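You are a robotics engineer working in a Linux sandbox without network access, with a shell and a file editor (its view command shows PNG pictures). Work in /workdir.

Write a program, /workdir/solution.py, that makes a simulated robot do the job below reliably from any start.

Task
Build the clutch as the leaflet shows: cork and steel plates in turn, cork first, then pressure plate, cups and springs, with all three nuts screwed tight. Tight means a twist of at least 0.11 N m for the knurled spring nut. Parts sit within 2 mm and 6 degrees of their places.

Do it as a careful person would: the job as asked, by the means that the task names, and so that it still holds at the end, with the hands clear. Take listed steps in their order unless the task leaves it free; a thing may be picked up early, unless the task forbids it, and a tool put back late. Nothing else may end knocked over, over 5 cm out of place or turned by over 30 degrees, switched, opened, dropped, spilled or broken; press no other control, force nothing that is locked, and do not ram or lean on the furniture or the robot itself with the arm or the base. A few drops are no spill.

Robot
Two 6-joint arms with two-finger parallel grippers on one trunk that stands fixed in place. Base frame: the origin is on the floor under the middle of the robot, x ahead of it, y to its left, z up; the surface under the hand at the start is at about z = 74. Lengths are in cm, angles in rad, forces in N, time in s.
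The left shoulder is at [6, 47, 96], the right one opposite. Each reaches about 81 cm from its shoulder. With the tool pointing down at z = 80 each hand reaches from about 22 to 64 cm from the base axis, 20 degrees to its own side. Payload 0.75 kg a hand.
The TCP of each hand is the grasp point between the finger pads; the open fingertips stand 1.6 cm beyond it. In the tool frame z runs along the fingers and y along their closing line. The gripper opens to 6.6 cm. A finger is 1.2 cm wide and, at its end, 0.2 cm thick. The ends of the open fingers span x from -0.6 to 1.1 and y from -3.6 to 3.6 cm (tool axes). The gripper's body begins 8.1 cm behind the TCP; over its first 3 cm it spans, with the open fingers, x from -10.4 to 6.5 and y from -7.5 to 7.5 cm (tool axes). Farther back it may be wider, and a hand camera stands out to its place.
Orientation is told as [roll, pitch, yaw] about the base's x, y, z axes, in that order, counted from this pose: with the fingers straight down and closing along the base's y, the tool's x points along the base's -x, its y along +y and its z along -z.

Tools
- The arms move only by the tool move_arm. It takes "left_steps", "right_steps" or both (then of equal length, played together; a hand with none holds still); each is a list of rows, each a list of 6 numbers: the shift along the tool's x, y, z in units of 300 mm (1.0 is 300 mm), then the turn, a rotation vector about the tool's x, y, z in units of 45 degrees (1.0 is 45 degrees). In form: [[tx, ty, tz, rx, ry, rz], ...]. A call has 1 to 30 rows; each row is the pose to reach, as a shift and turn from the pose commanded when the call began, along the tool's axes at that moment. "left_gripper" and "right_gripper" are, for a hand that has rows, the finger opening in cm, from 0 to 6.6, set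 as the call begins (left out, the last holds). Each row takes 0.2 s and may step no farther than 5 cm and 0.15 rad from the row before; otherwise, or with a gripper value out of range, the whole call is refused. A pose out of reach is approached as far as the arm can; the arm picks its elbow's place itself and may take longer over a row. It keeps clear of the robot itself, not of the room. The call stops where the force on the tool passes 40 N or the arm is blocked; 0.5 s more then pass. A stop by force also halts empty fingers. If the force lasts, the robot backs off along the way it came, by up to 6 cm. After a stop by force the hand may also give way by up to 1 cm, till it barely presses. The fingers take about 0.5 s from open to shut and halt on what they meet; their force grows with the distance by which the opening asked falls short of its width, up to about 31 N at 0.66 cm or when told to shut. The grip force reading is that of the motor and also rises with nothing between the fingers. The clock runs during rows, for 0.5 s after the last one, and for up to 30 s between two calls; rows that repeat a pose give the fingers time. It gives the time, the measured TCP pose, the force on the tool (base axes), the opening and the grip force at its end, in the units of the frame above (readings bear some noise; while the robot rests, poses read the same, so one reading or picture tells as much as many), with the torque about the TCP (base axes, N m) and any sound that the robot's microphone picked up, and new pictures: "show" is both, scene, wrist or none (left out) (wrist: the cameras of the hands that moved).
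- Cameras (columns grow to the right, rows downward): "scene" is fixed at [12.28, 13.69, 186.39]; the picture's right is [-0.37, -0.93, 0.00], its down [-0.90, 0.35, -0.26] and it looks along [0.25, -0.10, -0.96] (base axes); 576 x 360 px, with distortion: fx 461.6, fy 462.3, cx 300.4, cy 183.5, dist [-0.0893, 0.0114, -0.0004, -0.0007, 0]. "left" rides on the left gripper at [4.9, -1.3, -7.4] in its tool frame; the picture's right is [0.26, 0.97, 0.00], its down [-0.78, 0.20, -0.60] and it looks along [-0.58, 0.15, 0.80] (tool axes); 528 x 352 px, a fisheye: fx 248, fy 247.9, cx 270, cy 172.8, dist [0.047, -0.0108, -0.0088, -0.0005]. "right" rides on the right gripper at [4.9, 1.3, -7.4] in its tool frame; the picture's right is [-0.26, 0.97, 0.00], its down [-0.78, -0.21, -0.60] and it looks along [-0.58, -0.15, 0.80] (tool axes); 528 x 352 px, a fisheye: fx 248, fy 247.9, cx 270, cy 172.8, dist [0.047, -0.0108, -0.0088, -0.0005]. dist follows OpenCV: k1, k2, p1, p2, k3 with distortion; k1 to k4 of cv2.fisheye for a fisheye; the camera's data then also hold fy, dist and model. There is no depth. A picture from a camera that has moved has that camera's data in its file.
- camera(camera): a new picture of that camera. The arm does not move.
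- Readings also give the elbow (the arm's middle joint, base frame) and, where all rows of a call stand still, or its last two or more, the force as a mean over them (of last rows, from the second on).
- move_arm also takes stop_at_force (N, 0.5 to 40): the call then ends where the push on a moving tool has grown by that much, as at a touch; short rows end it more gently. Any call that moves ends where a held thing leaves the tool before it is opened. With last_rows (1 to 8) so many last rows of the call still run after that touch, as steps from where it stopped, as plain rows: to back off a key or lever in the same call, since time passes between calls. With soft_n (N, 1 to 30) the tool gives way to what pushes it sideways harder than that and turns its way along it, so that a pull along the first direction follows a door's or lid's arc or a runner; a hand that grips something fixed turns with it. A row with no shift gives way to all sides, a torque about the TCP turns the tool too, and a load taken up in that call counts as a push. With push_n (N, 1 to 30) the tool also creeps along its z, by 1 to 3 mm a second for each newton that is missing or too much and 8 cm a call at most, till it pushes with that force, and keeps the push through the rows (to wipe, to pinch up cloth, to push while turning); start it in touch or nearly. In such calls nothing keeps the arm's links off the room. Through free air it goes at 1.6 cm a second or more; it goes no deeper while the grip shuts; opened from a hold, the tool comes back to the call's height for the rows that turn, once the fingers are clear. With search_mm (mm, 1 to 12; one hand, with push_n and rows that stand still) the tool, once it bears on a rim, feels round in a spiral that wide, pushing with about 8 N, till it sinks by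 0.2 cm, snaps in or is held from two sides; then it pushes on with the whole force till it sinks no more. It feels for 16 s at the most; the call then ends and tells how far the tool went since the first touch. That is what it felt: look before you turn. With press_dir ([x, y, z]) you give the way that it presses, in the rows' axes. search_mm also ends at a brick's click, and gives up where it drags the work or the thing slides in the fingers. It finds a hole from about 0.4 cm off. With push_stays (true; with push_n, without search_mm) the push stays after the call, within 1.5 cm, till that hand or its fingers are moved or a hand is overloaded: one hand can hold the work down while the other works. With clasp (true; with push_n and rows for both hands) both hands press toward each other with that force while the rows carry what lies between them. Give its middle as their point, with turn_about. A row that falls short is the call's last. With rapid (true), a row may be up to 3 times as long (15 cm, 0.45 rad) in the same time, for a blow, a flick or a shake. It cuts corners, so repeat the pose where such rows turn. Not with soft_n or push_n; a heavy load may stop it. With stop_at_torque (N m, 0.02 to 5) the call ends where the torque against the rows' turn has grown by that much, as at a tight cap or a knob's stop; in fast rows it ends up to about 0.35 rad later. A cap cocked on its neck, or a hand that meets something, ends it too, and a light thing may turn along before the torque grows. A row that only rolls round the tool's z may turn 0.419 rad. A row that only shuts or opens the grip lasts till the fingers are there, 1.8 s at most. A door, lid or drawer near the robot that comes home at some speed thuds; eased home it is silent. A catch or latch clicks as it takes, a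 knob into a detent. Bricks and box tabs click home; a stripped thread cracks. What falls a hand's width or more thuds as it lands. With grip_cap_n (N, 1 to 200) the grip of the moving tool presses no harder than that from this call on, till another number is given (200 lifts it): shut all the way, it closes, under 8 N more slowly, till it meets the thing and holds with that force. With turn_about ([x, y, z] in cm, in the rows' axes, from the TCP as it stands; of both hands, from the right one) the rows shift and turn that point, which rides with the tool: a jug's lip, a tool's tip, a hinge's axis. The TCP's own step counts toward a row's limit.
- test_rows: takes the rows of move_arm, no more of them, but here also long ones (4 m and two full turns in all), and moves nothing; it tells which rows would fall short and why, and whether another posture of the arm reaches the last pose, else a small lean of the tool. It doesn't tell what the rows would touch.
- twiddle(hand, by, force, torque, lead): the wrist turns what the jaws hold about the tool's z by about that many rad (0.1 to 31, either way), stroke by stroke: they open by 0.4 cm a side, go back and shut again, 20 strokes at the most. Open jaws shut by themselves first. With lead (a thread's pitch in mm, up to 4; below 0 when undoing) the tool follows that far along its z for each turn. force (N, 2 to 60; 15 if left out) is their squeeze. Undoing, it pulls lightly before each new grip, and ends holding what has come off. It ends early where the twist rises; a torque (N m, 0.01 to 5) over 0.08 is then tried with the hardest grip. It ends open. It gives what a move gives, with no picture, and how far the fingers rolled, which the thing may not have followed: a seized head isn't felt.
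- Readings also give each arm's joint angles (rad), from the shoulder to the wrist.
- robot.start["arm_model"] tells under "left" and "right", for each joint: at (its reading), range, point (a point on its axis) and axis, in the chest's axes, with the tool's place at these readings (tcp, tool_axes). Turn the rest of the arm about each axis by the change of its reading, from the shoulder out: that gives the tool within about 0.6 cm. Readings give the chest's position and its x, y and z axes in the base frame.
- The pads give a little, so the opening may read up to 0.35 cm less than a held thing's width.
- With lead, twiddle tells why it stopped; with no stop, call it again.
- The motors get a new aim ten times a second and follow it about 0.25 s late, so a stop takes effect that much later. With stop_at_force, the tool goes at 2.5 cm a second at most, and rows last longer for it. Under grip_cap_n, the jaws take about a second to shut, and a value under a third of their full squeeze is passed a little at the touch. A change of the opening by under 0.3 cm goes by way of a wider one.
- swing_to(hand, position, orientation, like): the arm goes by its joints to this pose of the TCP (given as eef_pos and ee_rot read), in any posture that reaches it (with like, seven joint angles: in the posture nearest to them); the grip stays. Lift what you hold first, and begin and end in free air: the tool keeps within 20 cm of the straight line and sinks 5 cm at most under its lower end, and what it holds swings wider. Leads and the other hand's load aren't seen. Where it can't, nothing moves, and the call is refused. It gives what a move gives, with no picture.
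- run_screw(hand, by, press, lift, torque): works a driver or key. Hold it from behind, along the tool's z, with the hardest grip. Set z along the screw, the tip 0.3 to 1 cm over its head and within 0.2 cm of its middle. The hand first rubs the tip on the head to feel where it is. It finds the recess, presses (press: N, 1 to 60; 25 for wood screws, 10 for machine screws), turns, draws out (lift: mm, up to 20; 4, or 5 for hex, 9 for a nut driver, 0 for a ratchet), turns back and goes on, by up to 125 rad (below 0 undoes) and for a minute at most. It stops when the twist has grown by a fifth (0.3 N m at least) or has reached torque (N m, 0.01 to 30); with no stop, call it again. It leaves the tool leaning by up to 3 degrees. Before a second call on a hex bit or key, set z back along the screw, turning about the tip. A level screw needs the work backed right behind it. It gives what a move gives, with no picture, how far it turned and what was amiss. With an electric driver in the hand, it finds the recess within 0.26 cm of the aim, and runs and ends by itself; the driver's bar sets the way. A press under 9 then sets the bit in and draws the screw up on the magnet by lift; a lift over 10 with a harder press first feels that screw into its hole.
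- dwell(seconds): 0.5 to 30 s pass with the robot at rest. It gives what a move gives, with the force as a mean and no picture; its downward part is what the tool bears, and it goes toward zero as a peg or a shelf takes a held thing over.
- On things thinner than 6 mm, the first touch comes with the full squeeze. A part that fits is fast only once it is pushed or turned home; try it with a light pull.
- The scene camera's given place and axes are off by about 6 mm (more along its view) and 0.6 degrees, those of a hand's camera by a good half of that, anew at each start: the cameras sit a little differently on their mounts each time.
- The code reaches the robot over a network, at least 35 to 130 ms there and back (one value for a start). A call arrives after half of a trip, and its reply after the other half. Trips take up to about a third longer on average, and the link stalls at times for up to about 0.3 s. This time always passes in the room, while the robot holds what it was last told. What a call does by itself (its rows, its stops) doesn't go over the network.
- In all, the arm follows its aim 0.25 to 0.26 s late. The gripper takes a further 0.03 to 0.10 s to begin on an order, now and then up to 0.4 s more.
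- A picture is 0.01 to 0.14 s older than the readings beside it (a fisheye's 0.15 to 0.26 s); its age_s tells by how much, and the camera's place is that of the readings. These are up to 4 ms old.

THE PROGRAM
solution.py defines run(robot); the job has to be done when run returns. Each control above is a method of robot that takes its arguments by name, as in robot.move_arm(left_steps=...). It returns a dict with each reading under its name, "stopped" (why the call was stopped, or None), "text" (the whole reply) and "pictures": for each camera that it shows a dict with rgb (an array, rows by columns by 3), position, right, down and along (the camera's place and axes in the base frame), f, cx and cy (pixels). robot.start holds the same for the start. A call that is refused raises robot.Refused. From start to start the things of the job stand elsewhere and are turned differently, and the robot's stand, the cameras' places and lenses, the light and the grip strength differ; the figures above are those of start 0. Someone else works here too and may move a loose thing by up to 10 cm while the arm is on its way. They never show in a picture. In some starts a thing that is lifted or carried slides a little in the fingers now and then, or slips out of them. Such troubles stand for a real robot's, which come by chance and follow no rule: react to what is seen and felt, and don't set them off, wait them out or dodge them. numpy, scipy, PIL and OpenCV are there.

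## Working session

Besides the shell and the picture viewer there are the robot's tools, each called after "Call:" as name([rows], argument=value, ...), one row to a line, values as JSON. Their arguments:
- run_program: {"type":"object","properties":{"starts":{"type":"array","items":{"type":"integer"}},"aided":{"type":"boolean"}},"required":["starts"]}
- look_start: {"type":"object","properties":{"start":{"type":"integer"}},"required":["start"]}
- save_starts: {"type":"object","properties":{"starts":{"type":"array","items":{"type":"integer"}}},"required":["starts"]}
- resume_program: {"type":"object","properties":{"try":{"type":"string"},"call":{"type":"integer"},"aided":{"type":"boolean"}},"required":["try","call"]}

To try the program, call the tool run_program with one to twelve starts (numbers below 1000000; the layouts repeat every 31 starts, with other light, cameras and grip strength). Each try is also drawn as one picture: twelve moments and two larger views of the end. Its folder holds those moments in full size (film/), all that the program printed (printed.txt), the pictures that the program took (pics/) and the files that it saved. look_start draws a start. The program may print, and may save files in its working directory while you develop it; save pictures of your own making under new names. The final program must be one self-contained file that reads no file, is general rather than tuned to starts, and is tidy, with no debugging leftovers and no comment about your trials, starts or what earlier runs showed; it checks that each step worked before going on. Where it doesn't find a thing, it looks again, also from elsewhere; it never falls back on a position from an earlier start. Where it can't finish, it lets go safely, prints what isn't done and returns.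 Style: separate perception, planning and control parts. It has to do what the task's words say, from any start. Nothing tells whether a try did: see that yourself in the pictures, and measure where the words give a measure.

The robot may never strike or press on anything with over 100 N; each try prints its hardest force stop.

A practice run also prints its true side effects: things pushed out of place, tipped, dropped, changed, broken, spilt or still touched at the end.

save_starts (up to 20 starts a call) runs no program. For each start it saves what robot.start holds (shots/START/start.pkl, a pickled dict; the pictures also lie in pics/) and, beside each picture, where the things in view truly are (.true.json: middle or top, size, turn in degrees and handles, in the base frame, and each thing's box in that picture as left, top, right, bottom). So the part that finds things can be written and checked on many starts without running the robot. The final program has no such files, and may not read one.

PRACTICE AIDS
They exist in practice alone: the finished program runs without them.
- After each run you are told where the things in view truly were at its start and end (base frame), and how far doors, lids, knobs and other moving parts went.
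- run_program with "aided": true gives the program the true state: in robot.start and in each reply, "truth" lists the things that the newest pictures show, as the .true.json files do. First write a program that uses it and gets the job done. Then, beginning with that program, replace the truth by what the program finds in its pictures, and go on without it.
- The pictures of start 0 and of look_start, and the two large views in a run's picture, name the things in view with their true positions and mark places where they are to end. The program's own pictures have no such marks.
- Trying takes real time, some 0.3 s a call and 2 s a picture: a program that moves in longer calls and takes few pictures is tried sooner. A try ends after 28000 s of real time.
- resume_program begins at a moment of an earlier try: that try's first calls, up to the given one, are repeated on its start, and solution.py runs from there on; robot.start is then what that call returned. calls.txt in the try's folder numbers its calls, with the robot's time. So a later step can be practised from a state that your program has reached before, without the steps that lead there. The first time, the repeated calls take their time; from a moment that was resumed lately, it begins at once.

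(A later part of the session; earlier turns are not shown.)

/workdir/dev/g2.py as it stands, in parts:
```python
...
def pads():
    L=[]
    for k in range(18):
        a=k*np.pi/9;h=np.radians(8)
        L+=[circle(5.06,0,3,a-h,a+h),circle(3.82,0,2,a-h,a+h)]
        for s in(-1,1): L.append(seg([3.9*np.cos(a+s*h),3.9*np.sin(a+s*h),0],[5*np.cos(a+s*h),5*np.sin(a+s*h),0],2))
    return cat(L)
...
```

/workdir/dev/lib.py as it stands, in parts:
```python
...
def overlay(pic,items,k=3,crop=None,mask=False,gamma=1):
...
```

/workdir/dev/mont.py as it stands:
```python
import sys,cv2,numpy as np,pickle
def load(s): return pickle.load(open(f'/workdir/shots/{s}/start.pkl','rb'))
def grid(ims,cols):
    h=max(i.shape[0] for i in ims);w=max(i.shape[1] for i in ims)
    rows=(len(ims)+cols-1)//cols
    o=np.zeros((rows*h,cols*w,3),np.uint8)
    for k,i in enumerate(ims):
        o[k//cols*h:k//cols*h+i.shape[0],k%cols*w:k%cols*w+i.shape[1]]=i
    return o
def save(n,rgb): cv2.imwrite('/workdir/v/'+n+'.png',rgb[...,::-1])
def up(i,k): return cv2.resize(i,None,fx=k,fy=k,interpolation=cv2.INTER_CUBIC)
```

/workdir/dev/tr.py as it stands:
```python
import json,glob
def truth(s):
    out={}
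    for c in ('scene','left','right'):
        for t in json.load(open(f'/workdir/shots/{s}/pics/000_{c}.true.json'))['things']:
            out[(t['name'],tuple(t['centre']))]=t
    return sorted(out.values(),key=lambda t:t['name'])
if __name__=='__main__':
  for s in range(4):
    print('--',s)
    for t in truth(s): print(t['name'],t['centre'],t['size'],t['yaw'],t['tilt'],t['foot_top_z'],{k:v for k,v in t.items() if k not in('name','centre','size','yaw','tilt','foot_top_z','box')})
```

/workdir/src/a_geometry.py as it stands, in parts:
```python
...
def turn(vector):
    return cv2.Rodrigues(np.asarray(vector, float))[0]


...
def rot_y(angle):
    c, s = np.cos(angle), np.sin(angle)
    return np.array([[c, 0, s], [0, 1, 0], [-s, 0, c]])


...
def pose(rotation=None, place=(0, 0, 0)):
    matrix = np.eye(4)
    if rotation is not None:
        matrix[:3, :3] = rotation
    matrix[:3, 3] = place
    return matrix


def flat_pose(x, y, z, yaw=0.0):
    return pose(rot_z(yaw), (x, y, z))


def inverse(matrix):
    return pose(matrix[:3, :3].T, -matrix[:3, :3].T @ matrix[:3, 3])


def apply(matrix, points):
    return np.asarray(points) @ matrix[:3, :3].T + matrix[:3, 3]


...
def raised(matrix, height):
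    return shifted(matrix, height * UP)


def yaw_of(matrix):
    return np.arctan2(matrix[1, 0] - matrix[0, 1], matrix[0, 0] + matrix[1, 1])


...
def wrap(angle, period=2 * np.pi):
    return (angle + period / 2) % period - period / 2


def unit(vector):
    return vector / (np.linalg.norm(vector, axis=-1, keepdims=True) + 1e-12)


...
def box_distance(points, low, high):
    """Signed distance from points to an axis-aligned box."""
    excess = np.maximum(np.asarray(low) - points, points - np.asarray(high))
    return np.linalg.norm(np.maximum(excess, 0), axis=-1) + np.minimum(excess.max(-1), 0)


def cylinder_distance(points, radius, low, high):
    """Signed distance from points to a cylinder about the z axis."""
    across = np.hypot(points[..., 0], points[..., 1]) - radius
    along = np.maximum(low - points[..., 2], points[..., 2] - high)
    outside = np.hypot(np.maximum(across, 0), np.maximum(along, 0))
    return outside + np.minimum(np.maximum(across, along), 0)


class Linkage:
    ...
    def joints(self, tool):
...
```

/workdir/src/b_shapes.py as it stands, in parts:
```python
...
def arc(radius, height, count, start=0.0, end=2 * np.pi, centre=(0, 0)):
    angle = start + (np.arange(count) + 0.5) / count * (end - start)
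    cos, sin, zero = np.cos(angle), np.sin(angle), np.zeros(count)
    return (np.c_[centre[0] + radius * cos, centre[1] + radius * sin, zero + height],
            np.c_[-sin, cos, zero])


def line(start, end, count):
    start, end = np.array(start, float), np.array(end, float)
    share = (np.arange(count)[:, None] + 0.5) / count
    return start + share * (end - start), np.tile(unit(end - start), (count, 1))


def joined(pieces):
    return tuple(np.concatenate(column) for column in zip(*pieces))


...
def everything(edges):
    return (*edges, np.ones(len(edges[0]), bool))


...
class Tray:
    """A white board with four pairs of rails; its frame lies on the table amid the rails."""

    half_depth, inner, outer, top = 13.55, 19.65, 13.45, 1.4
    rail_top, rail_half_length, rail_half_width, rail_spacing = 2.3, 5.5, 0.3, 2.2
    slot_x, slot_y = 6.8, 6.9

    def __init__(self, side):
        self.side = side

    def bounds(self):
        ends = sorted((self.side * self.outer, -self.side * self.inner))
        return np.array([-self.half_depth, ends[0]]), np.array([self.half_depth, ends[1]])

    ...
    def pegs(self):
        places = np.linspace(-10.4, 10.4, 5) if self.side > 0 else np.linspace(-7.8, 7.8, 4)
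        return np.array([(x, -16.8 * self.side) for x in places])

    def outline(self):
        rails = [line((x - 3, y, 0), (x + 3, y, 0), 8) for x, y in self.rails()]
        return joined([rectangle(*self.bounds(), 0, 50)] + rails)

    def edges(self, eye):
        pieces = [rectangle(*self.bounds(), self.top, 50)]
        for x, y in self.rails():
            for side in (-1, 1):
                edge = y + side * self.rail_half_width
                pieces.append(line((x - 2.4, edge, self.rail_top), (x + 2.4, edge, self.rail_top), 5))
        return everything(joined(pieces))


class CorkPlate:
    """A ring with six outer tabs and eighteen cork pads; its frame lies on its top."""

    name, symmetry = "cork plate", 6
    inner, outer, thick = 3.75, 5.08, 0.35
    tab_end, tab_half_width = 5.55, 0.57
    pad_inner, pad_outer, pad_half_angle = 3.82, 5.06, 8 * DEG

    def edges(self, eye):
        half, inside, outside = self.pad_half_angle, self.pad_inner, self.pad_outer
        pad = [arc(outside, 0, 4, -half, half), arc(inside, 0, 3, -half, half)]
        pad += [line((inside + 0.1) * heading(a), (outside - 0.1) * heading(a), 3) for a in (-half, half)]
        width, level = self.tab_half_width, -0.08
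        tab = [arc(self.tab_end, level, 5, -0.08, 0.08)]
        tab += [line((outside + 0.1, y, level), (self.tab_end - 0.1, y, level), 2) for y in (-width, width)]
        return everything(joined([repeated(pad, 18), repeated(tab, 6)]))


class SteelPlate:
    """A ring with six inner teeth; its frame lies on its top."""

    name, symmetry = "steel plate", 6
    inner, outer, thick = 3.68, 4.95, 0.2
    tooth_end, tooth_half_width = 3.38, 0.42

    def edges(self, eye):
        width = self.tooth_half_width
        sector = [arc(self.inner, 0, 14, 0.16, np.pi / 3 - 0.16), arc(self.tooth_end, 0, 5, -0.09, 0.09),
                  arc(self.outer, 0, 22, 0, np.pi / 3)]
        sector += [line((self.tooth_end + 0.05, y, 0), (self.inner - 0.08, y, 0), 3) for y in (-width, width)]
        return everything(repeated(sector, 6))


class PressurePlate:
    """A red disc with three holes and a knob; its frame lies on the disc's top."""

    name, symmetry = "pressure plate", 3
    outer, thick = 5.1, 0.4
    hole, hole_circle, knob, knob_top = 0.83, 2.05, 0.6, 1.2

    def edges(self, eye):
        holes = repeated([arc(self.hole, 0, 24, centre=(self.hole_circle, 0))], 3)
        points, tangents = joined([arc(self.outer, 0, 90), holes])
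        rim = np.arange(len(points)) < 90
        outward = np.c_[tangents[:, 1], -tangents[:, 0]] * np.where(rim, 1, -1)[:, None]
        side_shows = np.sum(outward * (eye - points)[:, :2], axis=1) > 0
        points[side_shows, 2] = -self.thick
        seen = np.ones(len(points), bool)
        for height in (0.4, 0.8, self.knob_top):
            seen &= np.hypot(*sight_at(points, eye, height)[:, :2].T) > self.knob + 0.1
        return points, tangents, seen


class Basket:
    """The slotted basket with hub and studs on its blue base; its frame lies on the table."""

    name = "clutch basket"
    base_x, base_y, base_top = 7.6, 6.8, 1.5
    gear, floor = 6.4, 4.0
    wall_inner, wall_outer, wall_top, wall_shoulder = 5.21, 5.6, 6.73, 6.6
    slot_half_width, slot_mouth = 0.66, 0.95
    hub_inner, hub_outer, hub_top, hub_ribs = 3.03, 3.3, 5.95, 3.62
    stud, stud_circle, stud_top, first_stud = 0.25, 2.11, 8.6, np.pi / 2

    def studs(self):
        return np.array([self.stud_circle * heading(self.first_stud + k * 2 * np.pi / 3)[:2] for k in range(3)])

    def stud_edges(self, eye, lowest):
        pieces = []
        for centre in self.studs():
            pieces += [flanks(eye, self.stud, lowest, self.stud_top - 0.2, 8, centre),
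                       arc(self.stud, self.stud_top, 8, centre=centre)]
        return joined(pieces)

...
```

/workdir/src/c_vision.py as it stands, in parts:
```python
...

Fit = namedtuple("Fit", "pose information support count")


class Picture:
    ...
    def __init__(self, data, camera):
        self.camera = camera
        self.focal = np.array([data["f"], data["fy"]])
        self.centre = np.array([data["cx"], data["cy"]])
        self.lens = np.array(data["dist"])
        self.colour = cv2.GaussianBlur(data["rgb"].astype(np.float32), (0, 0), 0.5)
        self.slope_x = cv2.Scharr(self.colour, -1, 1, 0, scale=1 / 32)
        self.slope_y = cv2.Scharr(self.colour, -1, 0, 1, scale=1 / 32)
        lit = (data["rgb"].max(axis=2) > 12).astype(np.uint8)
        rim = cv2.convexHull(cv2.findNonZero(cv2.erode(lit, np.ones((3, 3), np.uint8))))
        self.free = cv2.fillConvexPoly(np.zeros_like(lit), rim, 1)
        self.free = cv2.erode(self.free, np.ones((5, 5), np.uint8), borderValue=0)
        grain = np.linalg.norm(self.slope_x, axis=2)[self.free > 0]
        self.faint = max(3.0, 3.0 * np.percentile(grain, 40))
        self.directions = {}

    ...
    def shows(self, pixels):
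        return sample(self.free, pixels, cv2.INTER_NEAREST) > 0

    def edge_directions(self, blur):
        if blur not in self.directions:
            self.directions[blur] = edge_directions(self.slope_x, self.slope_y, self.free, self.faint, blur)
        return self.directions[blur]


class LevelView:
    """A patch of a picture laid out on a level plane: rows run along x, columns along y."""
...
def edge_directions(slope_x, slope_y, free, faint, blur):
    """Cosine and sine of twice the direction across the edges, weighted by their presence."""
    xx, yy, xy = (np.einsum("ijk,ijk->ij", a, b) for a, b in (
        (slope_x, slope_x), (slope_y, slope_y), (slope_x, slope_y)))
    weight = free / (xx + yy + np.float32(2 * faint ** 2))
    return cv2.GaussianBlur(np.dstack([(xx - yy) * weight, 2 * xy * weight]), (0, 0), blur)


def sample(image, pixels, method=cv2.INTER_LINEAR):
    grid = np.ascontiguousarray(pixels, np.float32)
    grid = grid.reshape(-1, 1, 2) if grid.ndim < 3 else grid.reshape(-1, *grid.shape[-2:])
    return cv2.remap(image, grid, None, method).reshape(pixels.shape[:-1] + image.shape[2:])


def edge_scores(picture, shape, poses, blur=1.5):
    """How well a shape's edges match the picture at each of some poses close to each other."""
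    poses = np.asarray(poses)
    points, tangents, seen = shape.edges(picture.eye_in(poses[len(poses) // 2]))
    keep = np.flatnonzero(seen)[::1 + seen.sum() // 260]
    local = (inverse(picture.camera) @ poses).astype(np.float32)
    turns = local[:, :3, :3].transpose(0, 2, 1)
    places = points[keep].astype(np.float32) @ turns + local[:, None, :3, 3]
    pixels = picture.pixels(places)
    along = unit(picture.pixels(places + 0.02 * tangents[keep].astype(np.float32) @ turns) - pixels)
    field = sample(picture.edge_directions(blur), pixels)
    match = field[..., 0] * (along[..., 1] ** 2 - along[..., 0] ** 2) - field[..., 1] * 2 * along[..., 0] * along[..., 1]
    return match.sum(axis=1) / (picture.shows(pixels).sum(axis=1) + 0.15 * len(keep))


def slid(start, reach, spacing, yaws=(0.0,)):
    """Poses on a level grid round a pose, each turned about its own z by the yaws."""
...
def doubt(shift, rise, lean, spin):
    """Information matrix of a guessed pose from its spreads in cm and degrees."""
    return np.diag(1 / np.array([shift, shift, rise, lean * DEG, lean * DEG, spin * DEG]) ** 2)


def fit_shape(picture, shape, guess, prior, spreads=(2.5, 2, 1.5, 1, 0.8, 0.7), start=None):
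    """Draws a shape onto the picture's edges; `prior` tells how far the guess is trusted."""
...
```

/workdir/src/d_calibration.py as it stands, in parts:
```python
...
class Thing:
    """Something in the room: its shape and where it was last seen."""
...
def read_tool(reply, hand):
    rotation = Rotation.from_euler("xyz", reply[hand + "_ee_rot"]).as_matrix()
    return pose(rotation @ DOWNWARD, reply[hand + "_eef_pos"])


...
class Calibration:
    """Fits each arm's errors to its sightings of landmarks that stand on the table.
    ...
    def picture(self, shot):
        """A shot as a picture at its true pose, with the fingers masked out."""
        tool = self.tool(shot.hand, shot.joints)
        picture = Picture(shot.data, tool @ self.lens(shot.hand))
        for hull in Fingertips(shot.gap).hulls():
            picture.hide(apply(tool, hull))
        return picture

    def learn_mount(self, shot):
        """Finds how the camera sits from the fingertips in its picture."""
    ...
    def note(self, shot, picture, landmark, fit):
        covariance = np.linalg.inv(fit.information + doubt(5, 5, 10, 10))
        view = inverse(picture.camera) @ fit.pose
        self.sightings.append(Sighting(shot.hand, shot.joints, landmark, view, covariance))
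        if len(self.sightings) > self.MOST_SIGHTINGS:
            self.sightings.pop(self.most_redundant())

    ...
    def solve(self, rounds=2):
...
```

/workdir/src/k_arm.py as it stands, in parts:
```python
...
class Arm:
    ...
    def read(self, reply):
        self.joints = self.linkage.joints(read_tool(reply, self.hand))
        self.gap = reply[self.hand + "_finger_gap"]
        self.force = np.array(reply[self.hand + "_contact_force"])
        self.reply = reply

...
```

View /workdir/v/a.png

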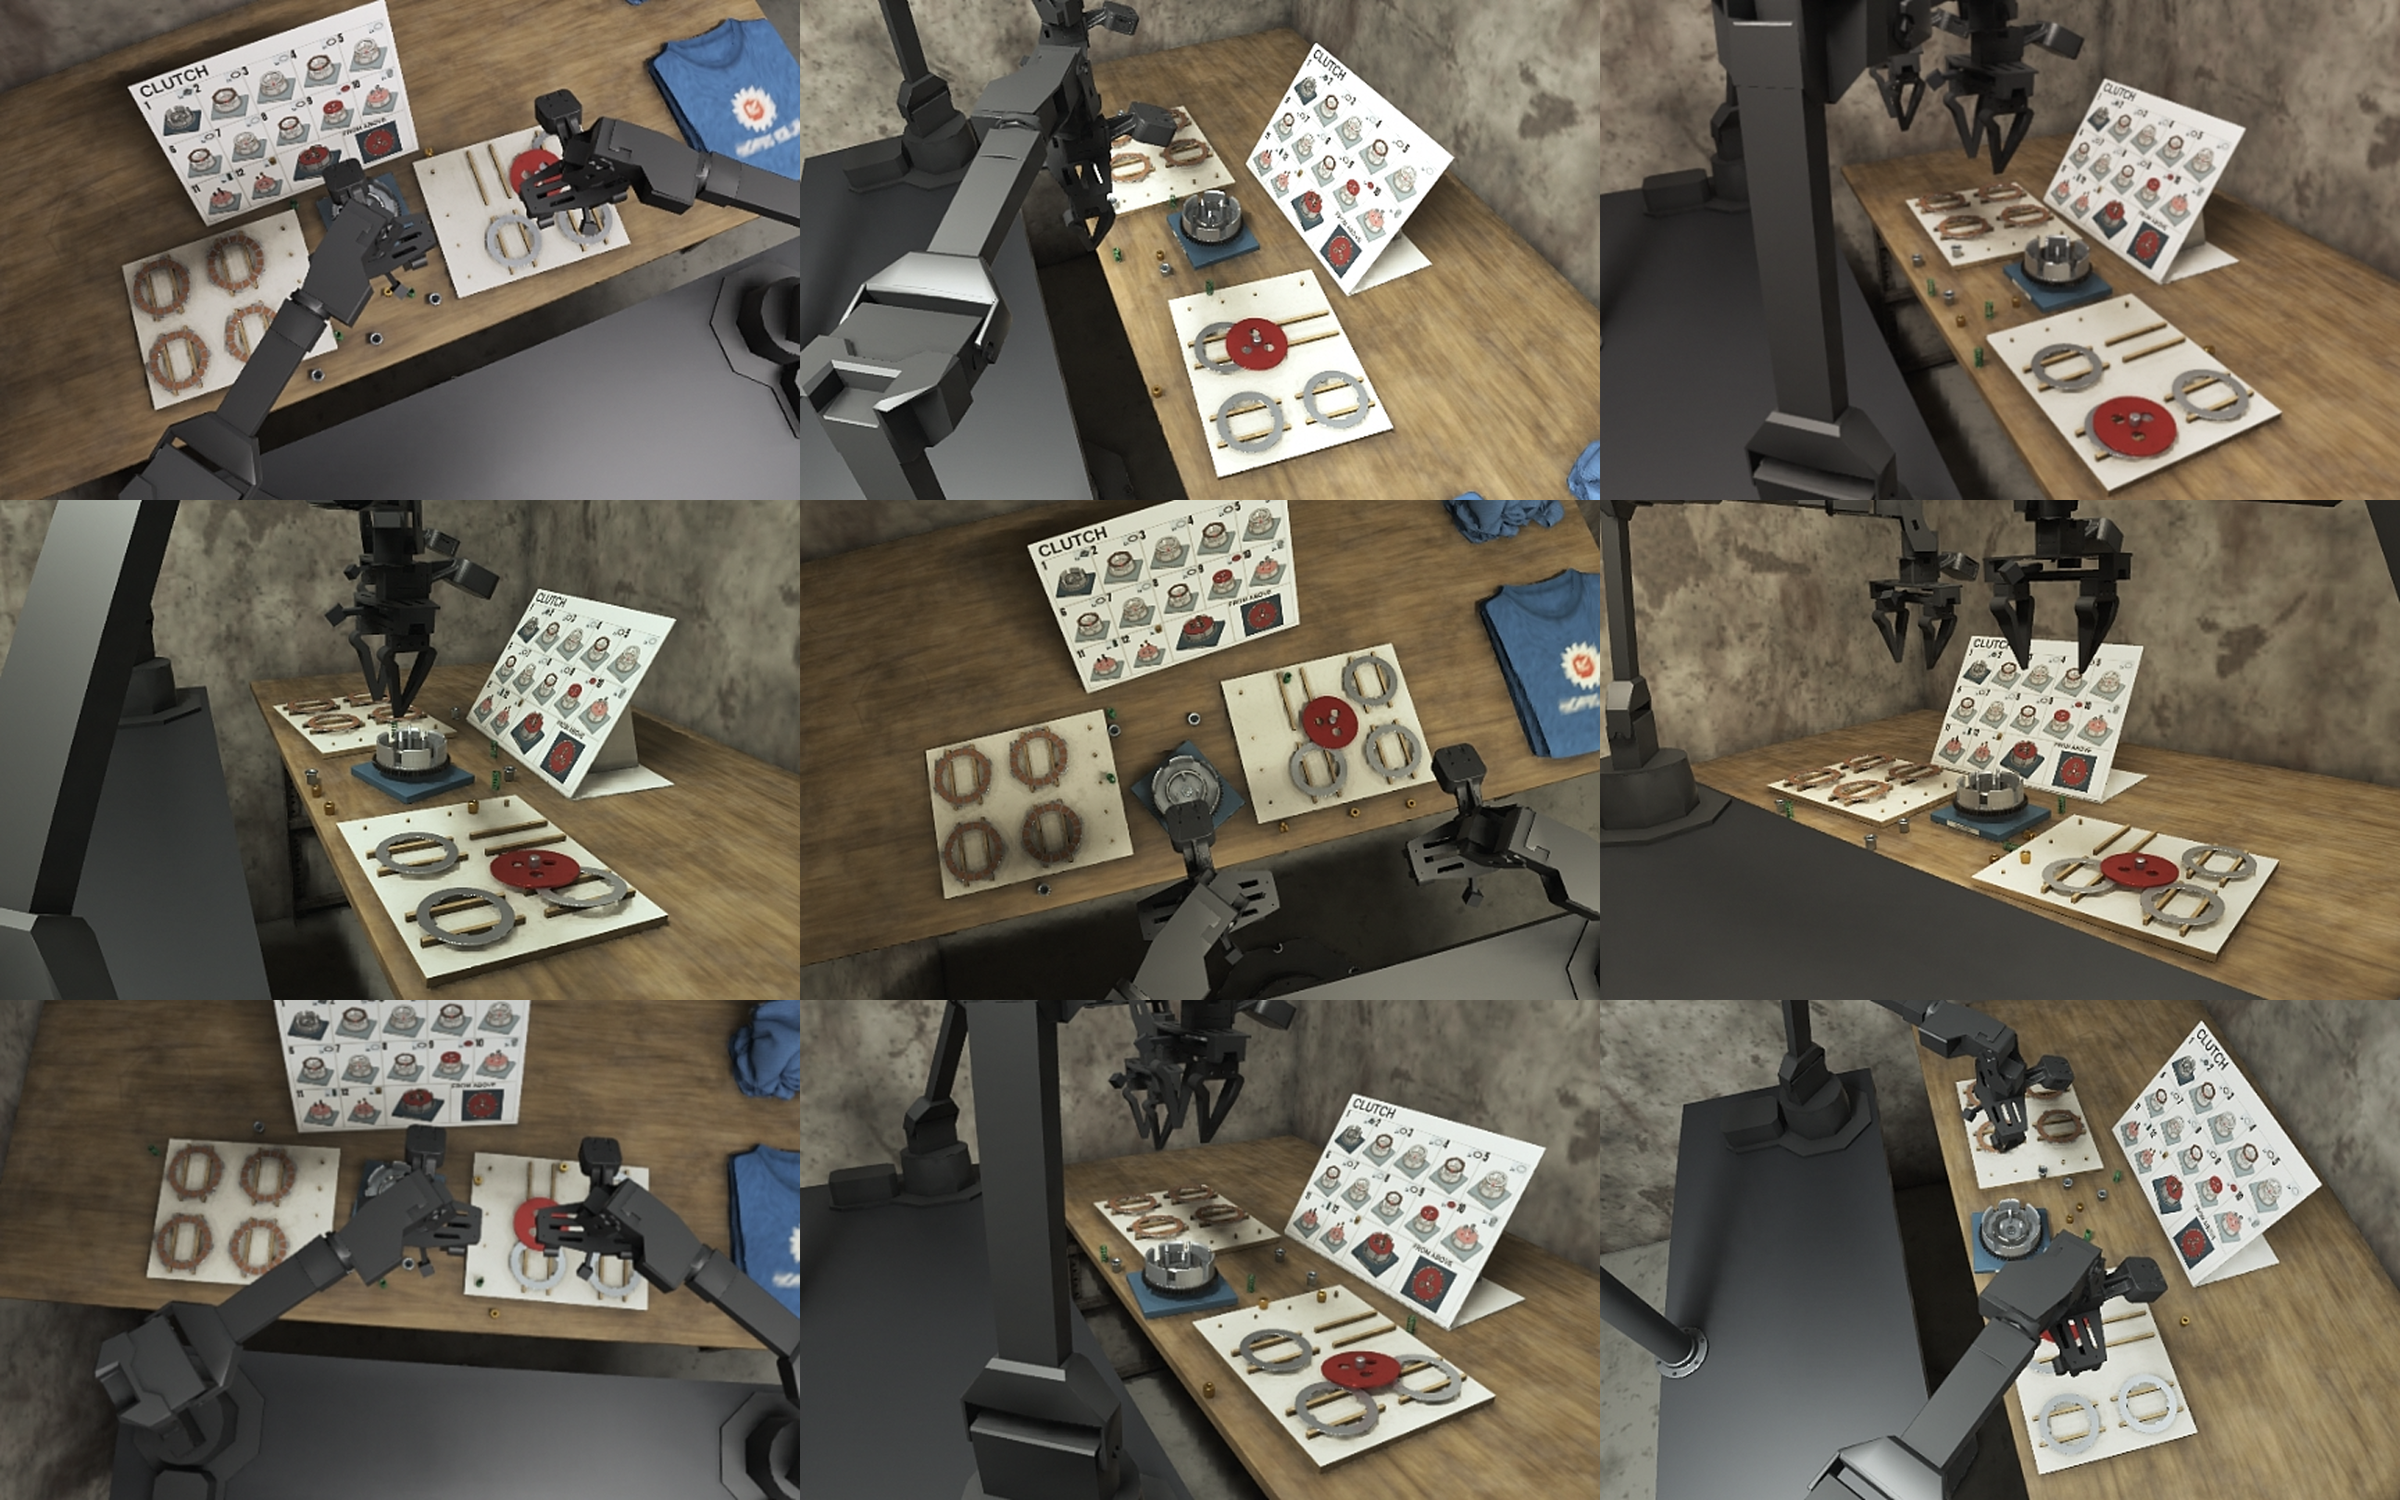

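```bash
cd /workdir; python3 - <<'E'
s=open('src/b_shapes.py').read()
s=s.replace('''        places = np.linspace(-10.4, 10.4, 5) if self.side > 0 else np.linspace(-7.8, 7.8, 4)
        return np.array([(x, -16.8 * self.side) for x in places])
''','''        return np.array([(x, -16.8 * self.side) for x in np.linspace(-10.4, 10.4, 4 + self.side)])

    def distance(self, points):
        low, high = self.bounds()
        rail = np.array([self.rail_half_length, self.rail_half_width, self.rail_top])
        rails = box_distance(points[:, None] - np.c_[self.rails(), np.zeros(8)], -rail, rail)
        pegs = cylinder_distance(points[:, None] - np.c_[self.pegs(), np.zeros(4 + self.side)], 0.25, 0, self.peg_top)
        return np.c_[box_distance(points, (*low, 0), (*high, self.top)), rails, pegs].min(axis=1)
''')
s=s.replace('''    half_depth, inner, outer, top = 13.55, 19.65, 13.45, 1.4
''','''    name, size = "tray", 24.0
    half_depth, inner, outer, top, peg_top = 13.55, 19.65, 13.45, 1.4, 2.3
''')
s=s.replace('''class CorkPlate:
    """A ring with six outer tabs and eighteen cork pads; its frame lies on its top."""

    name, symmetry = "cork plate", 6
''','''class Leaflet:
    """A board that leans back on a stand; its frame lies amid its lower edge, with x to the back."""

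    name, size = "leaflet", 38.0
    half_width, length, lean, foot = 21.0, 29.7, 30 * DEG, 0.0

    def board(self):
        return pose(rot_y(self.lean), (0, 0, self.foot))

    def corners(self):
        return apply(self.board(), [(0, side * self.half_width, rise) for side, rise in (
            (-1, 0), (1, 0), (1, self.length), (-1, self.length))])

    def edges(self, eye):
        corners = self.corners()
        return everything(joined([line(corners[k - 1], corners[k], 40) for k in range(4)]))

    def distance(self, points):
        return box_distance(apply(inverse(self.board()), points),
                            (0, -self.half_width, -10), (25, self.half_width, self.length))


class Plate:
    """What the plates share; a plate's frame lies on its top."""

    size, level = 5.7, 0.0

    def outline(self):
        return joined([arc(self.inner, 0, 60), arc(self.outer, 0, 80)])

    def distance(self, points):
        return np.maximum(cylinder_distance(points, self.outer, -self.thick, 0),
                          self.inner - np.hypot(points[:, 0], points[:, 1]))


class CorkPlate(Plate):
    """A ring with six outer tabs and eighteen cork pads."""

    name, symmetry = "cork plate", 6
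''')
s=s.replace('''class SteelPlate:
    """A ring with six inner teeth; its frame lies on its top."""''','''class SteelPlate(Plate):
    """A ring with six inner teeth."""''')
s=s.replace('''class PressurePlate:
    """A red disc with three holes and a knob; its frame lies on the disc's top."""''','''class PressurePlate(Plate):
    """A red disc with three holes and a knob."""''')
s=s.replace('''    hole, hole_circle, knob, knob_top = 0.83, 2.05, 0.6, 1.2

''','''    hole, hole_circle, knob, knob_top = 0.83, 2.11, 0.6, 1.2

    def outline(self):
        return arc(self.outer, 0, 90)

    def distance(self, points):
        return np.minimum(cylinder_distance(points, self.outer, -self.thick, 0),
                          cylinder_distance(points, self.knob, 0, self.knob_top))

''')
s=s.replace('''    name = "clutch basket"
''','''    name, symmetry, size, level = "clutch basket", 1, 12.0, 6.3
''')
s=s.replace('''    def stud_edges(self, eye, lowest):''','''    def outline(self):
        return joined([arc(self.wall_outer, 0, 60), arc(self.wall_inner, 0, 40), arc(self.hub_inner, 0, 40)])

    def distance(self, points):
        return np.minimum.reduce([
            box_distance(points, (-self.base_x, -self.base_y, 0), (self.base_x, self.base_y, self.base_top)),
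            cylinder_distance(points, self.gear + 0.2, 0, self.floor),
            cylinder_distance(points, self.wall_outer, 0, self.wall_top),
            cylinder_distance(points, self.stud_circle + 0.8, 0, self.stud_top + 0.5)])

    def stud_edges(self, eye, lowest):''')
open('src/b_shapes.py','w').write(s)
s=open('src/c_vision.py').read()
s=s.replace('''    keep = np.flatnonzero(seen)[::1 + seen.sum() // 260]
    local = (inverse(picture.camera) @ poses).astype(np.float32)
    turns = local[:, :3, :3].transpose(0, 2, 1)
    places = points[keep].astype(np.float32) @ turns + local[:, None, :3, 3]
    pixels = picture.pixels(places)
    along = unit(picture.pixels(places + 0.02 * tangents[keep].astype(np.float32) @ turns) - pixels)
    field = sample(picture.edge_directions(blur), pixels)
    match = field[..., 0] * (along[..., 1] ** 2 - along[..., 0] ** 2) - field[..., 1] * 2 * along[..., 0] * along[..., 1]
    return match.sum(axis=1) / (picture.shows(pixels).sum(axis=1) + 0.15 * len(keep))
''','''    keep = np.flatnonzero(seen)[::1 + seen.sum() // 260]
    points, tangents, scores = points[keep].astype(np.float32), tangents[keep].astype(np.float32), []
    for local in np.array_split((inverse(picture.camera) @ poses).astype(np.float32), 1 + len(poses) // 300):
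        turns = local[:, :3, :3].transpose(0, 2, 1)
        places = points @ turns + local[:, None, :3, 3]
        pixels = picture.pixels(places)
        x, y = np.moveaxis(picture.pixels(places + 0.02 * tangents @ turns) - pixels, -1, 0)
        field = sample(picture.edge_directions(blur), pixels)
        match = (field[..., 0] * (y * y - x * x) - field[..., 1] * 2 * x * y) / (x * x + y * y + 1e-9)
        scores.append(match.sum(axis=1) / (picture.shows(pixels).sum(axis=1) + 0.25 * len(keep)))
    return np.concatenate(scores)
''')
s=s.replace('''        self.focal = np.array([data["f"], data["fy"]])
        self.centre = np.array([data["cx"], data["cy"]])
        self.lens = np.array(data["dist"])''','''        self.focal = np.array([data["f"], data["fy"]], np.float32)
        self.centre = np.array([data["cx"], data["cy"]], np.float32)
        self.lens = [float(k) for k in data["dist"]]''')
s+='''def merit(fit):
    """How surely a fit shows its shape: well borne out along much of its edges."""
    return fit.support * fit.count / (fit.count + 25)


def find_tray(picture, tray, centre, reach):
    """Looks for a tray near a point on the table; the camera's pose may be far off."""
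    view = LevelView(picture, centre + tray.top * UP, reach + tray.size, 0.4)
    matches = view.matches(tray.outline(), np.arange(-20, 21, 4) * DEG, 0.7, 2)
    return max((fit_shape(picture, tray, raised(place, -tray.top), doubt(2, 2, 4, 3), WIDE_SPREADS)
                for _, place in matches), key=merit)


def find_leaflet(picture, leaflet, guess):
    poses = slid(guess, 16, 1.0, np.arange(-16, 17, 4) * DEG)
    best = np.argsort(-edge_scores(picture, leaflet, poses, 4))[:40:8]
    return max((fit_shape(picture, leaflet, poses[k], doubt(2, 0.3, 0.5, 3), WIDE_SPREADS) for k in best), key=merit)


def turned_fit(picture, shape, guess, prior):
    """Fits a round shape whose centre is about known but not its turn."""
    period = 2 * np.pi / shape.symmetry
    poses = slid(guess, 0.2, 0.2, np.arange(-period / 2, period / 2, 3 * DEG))
    start = poses[np.argmax(edge_scores(picture, shape, poses, 1.0))]
    return fit_shape(picture, shape, start, prior)


def find_round(picture, shape, centre, reach, count, prior):
    """Fits of a round shape whose frame lies level with a point and within reach of it."""
    view = LevelView(picture, centre + shape.level * UP, reach + 6.5, 0.16)
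    return [turned_fit(picture, shape, raised(place, -shape.level), prior)
            for score, place in view.matches(shape.outline(), [0.0], 0.16, count) if score > 0.12]


'''
s=s.replace('''Fit = namedtuple("Fit", "pose information support count")
''','''Fit = namedtuple("Fit", "pose information support count")
WIDE_SPREADS = (8, 6, 5, 4, 3, 2, 1.5, 1, 0.8)
''')
open('src/c_vision.py','w').write(s)
E
cd dev; cat > t6.py <<'E'
from lib import *
from tr import truth
import time
V=[];ims=[]
for s in range(0,31):
    S=load(s);cal=Calibration(S);h='left'
    sh=Shot(h,cal.linkage[h].joints(read_tool(S,h)),6.6,S['pictures'][h]);cal.learn_mount(sh);pic=cal.picture(sh)
    f=find_tray(pic,Tray(1),np.array([48,42,74.]),22)
    T=Thing(Tray(1),flat_pose(*f.pose[:2,3],74,yaw_of(f.pose)));cal.note(sh,pic,T,f);cal.solve(4);pic=cal.picture(sh)
    t=time.time();g=T.pose[:3,3]
    L=find_leaflet(pic,Leaflet(),flat_pose(g[0]+17,g[1]-30,74));t1=time.time()
    B=find_round(pic,Basket(),g+[0,-32,0],14,3,doubt(.5,.5,1,3));t2=time.time()
    b=max(B,key=merit);tb=[x for x in truth(s) if x['name']=='clutch basket'][0]
    print(s,'%.2f %d'%(L.support,L.count),L.pose[:3,3]-g,'%.0f'%(yaw_of(L.pose)/DEG),'|',['%.2f'%merit(x) for x in B],b.pose[:2,3]-tb['centre'][:2],'%.0f'%wrap(yaw_of(b.pose)/DEG-tb['yaw'],360),'%.1f %.1f'%(t1-t,t2-t1))
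    ims.append(overlay(pic,[(Leaflet(),L.pose),(Basket(),b.pose)],1))
save('a',grid(ims[:12],4))
E
python3 t6.py
```

```text
0 0.61 81 [ 16.04 -25.77   0.84] 3 | ['0.30', '0.30', '0.45'] [0.39 0.2 ] 0 0.6 0.5
1 0.88 106 [ 19.69 -34.22   0.93] 4 | ['0.30', '0.46', '0.19'] [0.38 0.98] 1 0.7 0.5
2 0.89 60 [ 19.49 -38.03   0.01] 2 | ['0.55', '0.36', '0.26'] [0.4  0.08] 2 0.6 0.5
3 0.76 151 [ 16.57 -17.78   0.77] 2 | ['0.14', '0.24', '0.17'] [-2.51  1.19] -2 0.7 0.5
4 0.86 59 [ 20.26 -29.91   0.72] -4 | ['0.54', '0.13', '0.16'] [0.4  0.21] -1 0.7 0.4
5 0.89 60 [ 18.13 -28.07   0.07] 6 | ['0.53', '0.14', '0.20'] [-0.12 -0.15] -1 0.4 0.3
6 0.89 56 [ 16.97 -35.7   -0.04] -5 | ['0.21', '0.50', '0.21'] [ 0.07 -0.63] -2 0.6 0.5
7 0.84 110 [ 18.69 -38.33   0.84] 5 | ['0.28', '0.44', '0.19'] [0.29 0.35] 0 0.6 0.5
8 0.81 75 [ 19.84 -25.87  -0.19] 6 | ['0.18', '0.21', '0.45'] [0.64 0.37] 1 0.7 0.5
9 0.70 123 [ 17.53 -21.37   0.84] 1 | ['0.50', '0.31', '0.30'] [0.17 0.61] 1 0.7 0.5
10 0.84 71 [ 18.15 -31.55   0.77] -6 | ['0.50', '0.18', '0.22'] [-0.68 -0.85] -2 0.6 0.5
11 0.81 83 [ 18.54 -32.83   0.29] 4 | ['0.54', '0.22', '0.23'] [0.63 0.65] 2 0.7 0.5
12 0.59 115 [ 18.54 -29.66  -2.73] 2 | ['0.30', '0.22', '0.21'] [-2.67  0.43] -2 0.7 0.5
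13 0.85 91 [ 20.36 -31.28   0.92] 7 | ['0.53', '0.34', '0.21'] [0.14 0.23] 1 0.7 0.5
14 0.87 101 [ 19.86 -27.03   0.52] 11 | ['0.46', '0.19', '0.21'] [-0.07 -0.45] -1 0.6 0.4
15 0.88 48 [ 18.92 -35.15  -0.  ] -3 | ['0.51', '0.22', '0.16'] [ 0.14 -0.66] -2 0.6 0.6
16 0.72 160 [ 20.3  -26.45   0.77] 2 | ['0.30', '0.21', '0.44'] [0.11 0.33] 1 0.6 0.5
17 0.86 94 [ 18.61 -24.2    0.79] -5 | ['0.21', '0.29', '0.45'] [1.1  0.14] -121 0.5 0.5
18 0.87 115 [ 17.77 -25.77   0.54] -4 | ['0.27', '0.51', '0.17'] [-0.08  0.08] 1 0.7 0.5
19 0.88 53 [ 19.85 -38.78  -0.  ] 7 | ['0.22', '0.31', '0.50'] [0.31 0.18] -178 0.4 0.4
20 0.83 67 [ 19.62 -36.16   0.61] 6 | ['0.54', '0.15', '0.18'] [0.77 0.28] 4 0.4 0.5
21 0.89 108 [ 19.3  -28.64   0.45] -2 | ['0.22', '0.39', '0.17'] [0.15 0.01] 120 0.5 0.5
22 0.88 60 [ 16.18 -32.03   0.  ] -4 | ['0.54', '0.23', '0.15'] [-1.46 -0.15] -7 0.6 0.5
23 0.86 100 [ 17.48 -38.34   1.09] 3 | ['0.32', '0.45', '0.46'] [-0.38  0.05] 1 0.6 0.4
24 0.87 78 [ 20.16 -33.2    0.59] -0 | ['0.25', '0.50', '0.50'] [-0.12 -0.91] -1 0.7 0.5
25 0.87 109 [ 19.47 -24.33   1.07] 1 | ['0.28', '0.21', '0.44'] [ 0.18 -1.22] -3 0.7 0.5
26 0.72 84 [ 19.85 -19.57  -0.04] 1 | ['0.24', '0.47', '0.14'] [ 0.03 -0.48] -0 0.6 0.5
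27 0.87 69 [ 18.37 -26.94   0.44] 3 | ['0.47', '0.27', '0.20'] [-0.5   0.14] 2 0.4 0.3
28 0.88 106 [ 22.72 -28.01   1.01] 0 | ['0.48', '0.21', '0.15'] [0.93 0.33] 3 0.5 0.3
29 0.85 91 [ 17.87 -29.72   0.92] -1 | ['0.46', '0.26', '0.19'] [0.04 0.67] 1 0.4 0.3
30 0.88 55 [ 18.68 -40.73   0.02] -3 | ['0.51', '0.23', '0.18'] [ 0.26 -0.13] -1 0.5 0.5
```

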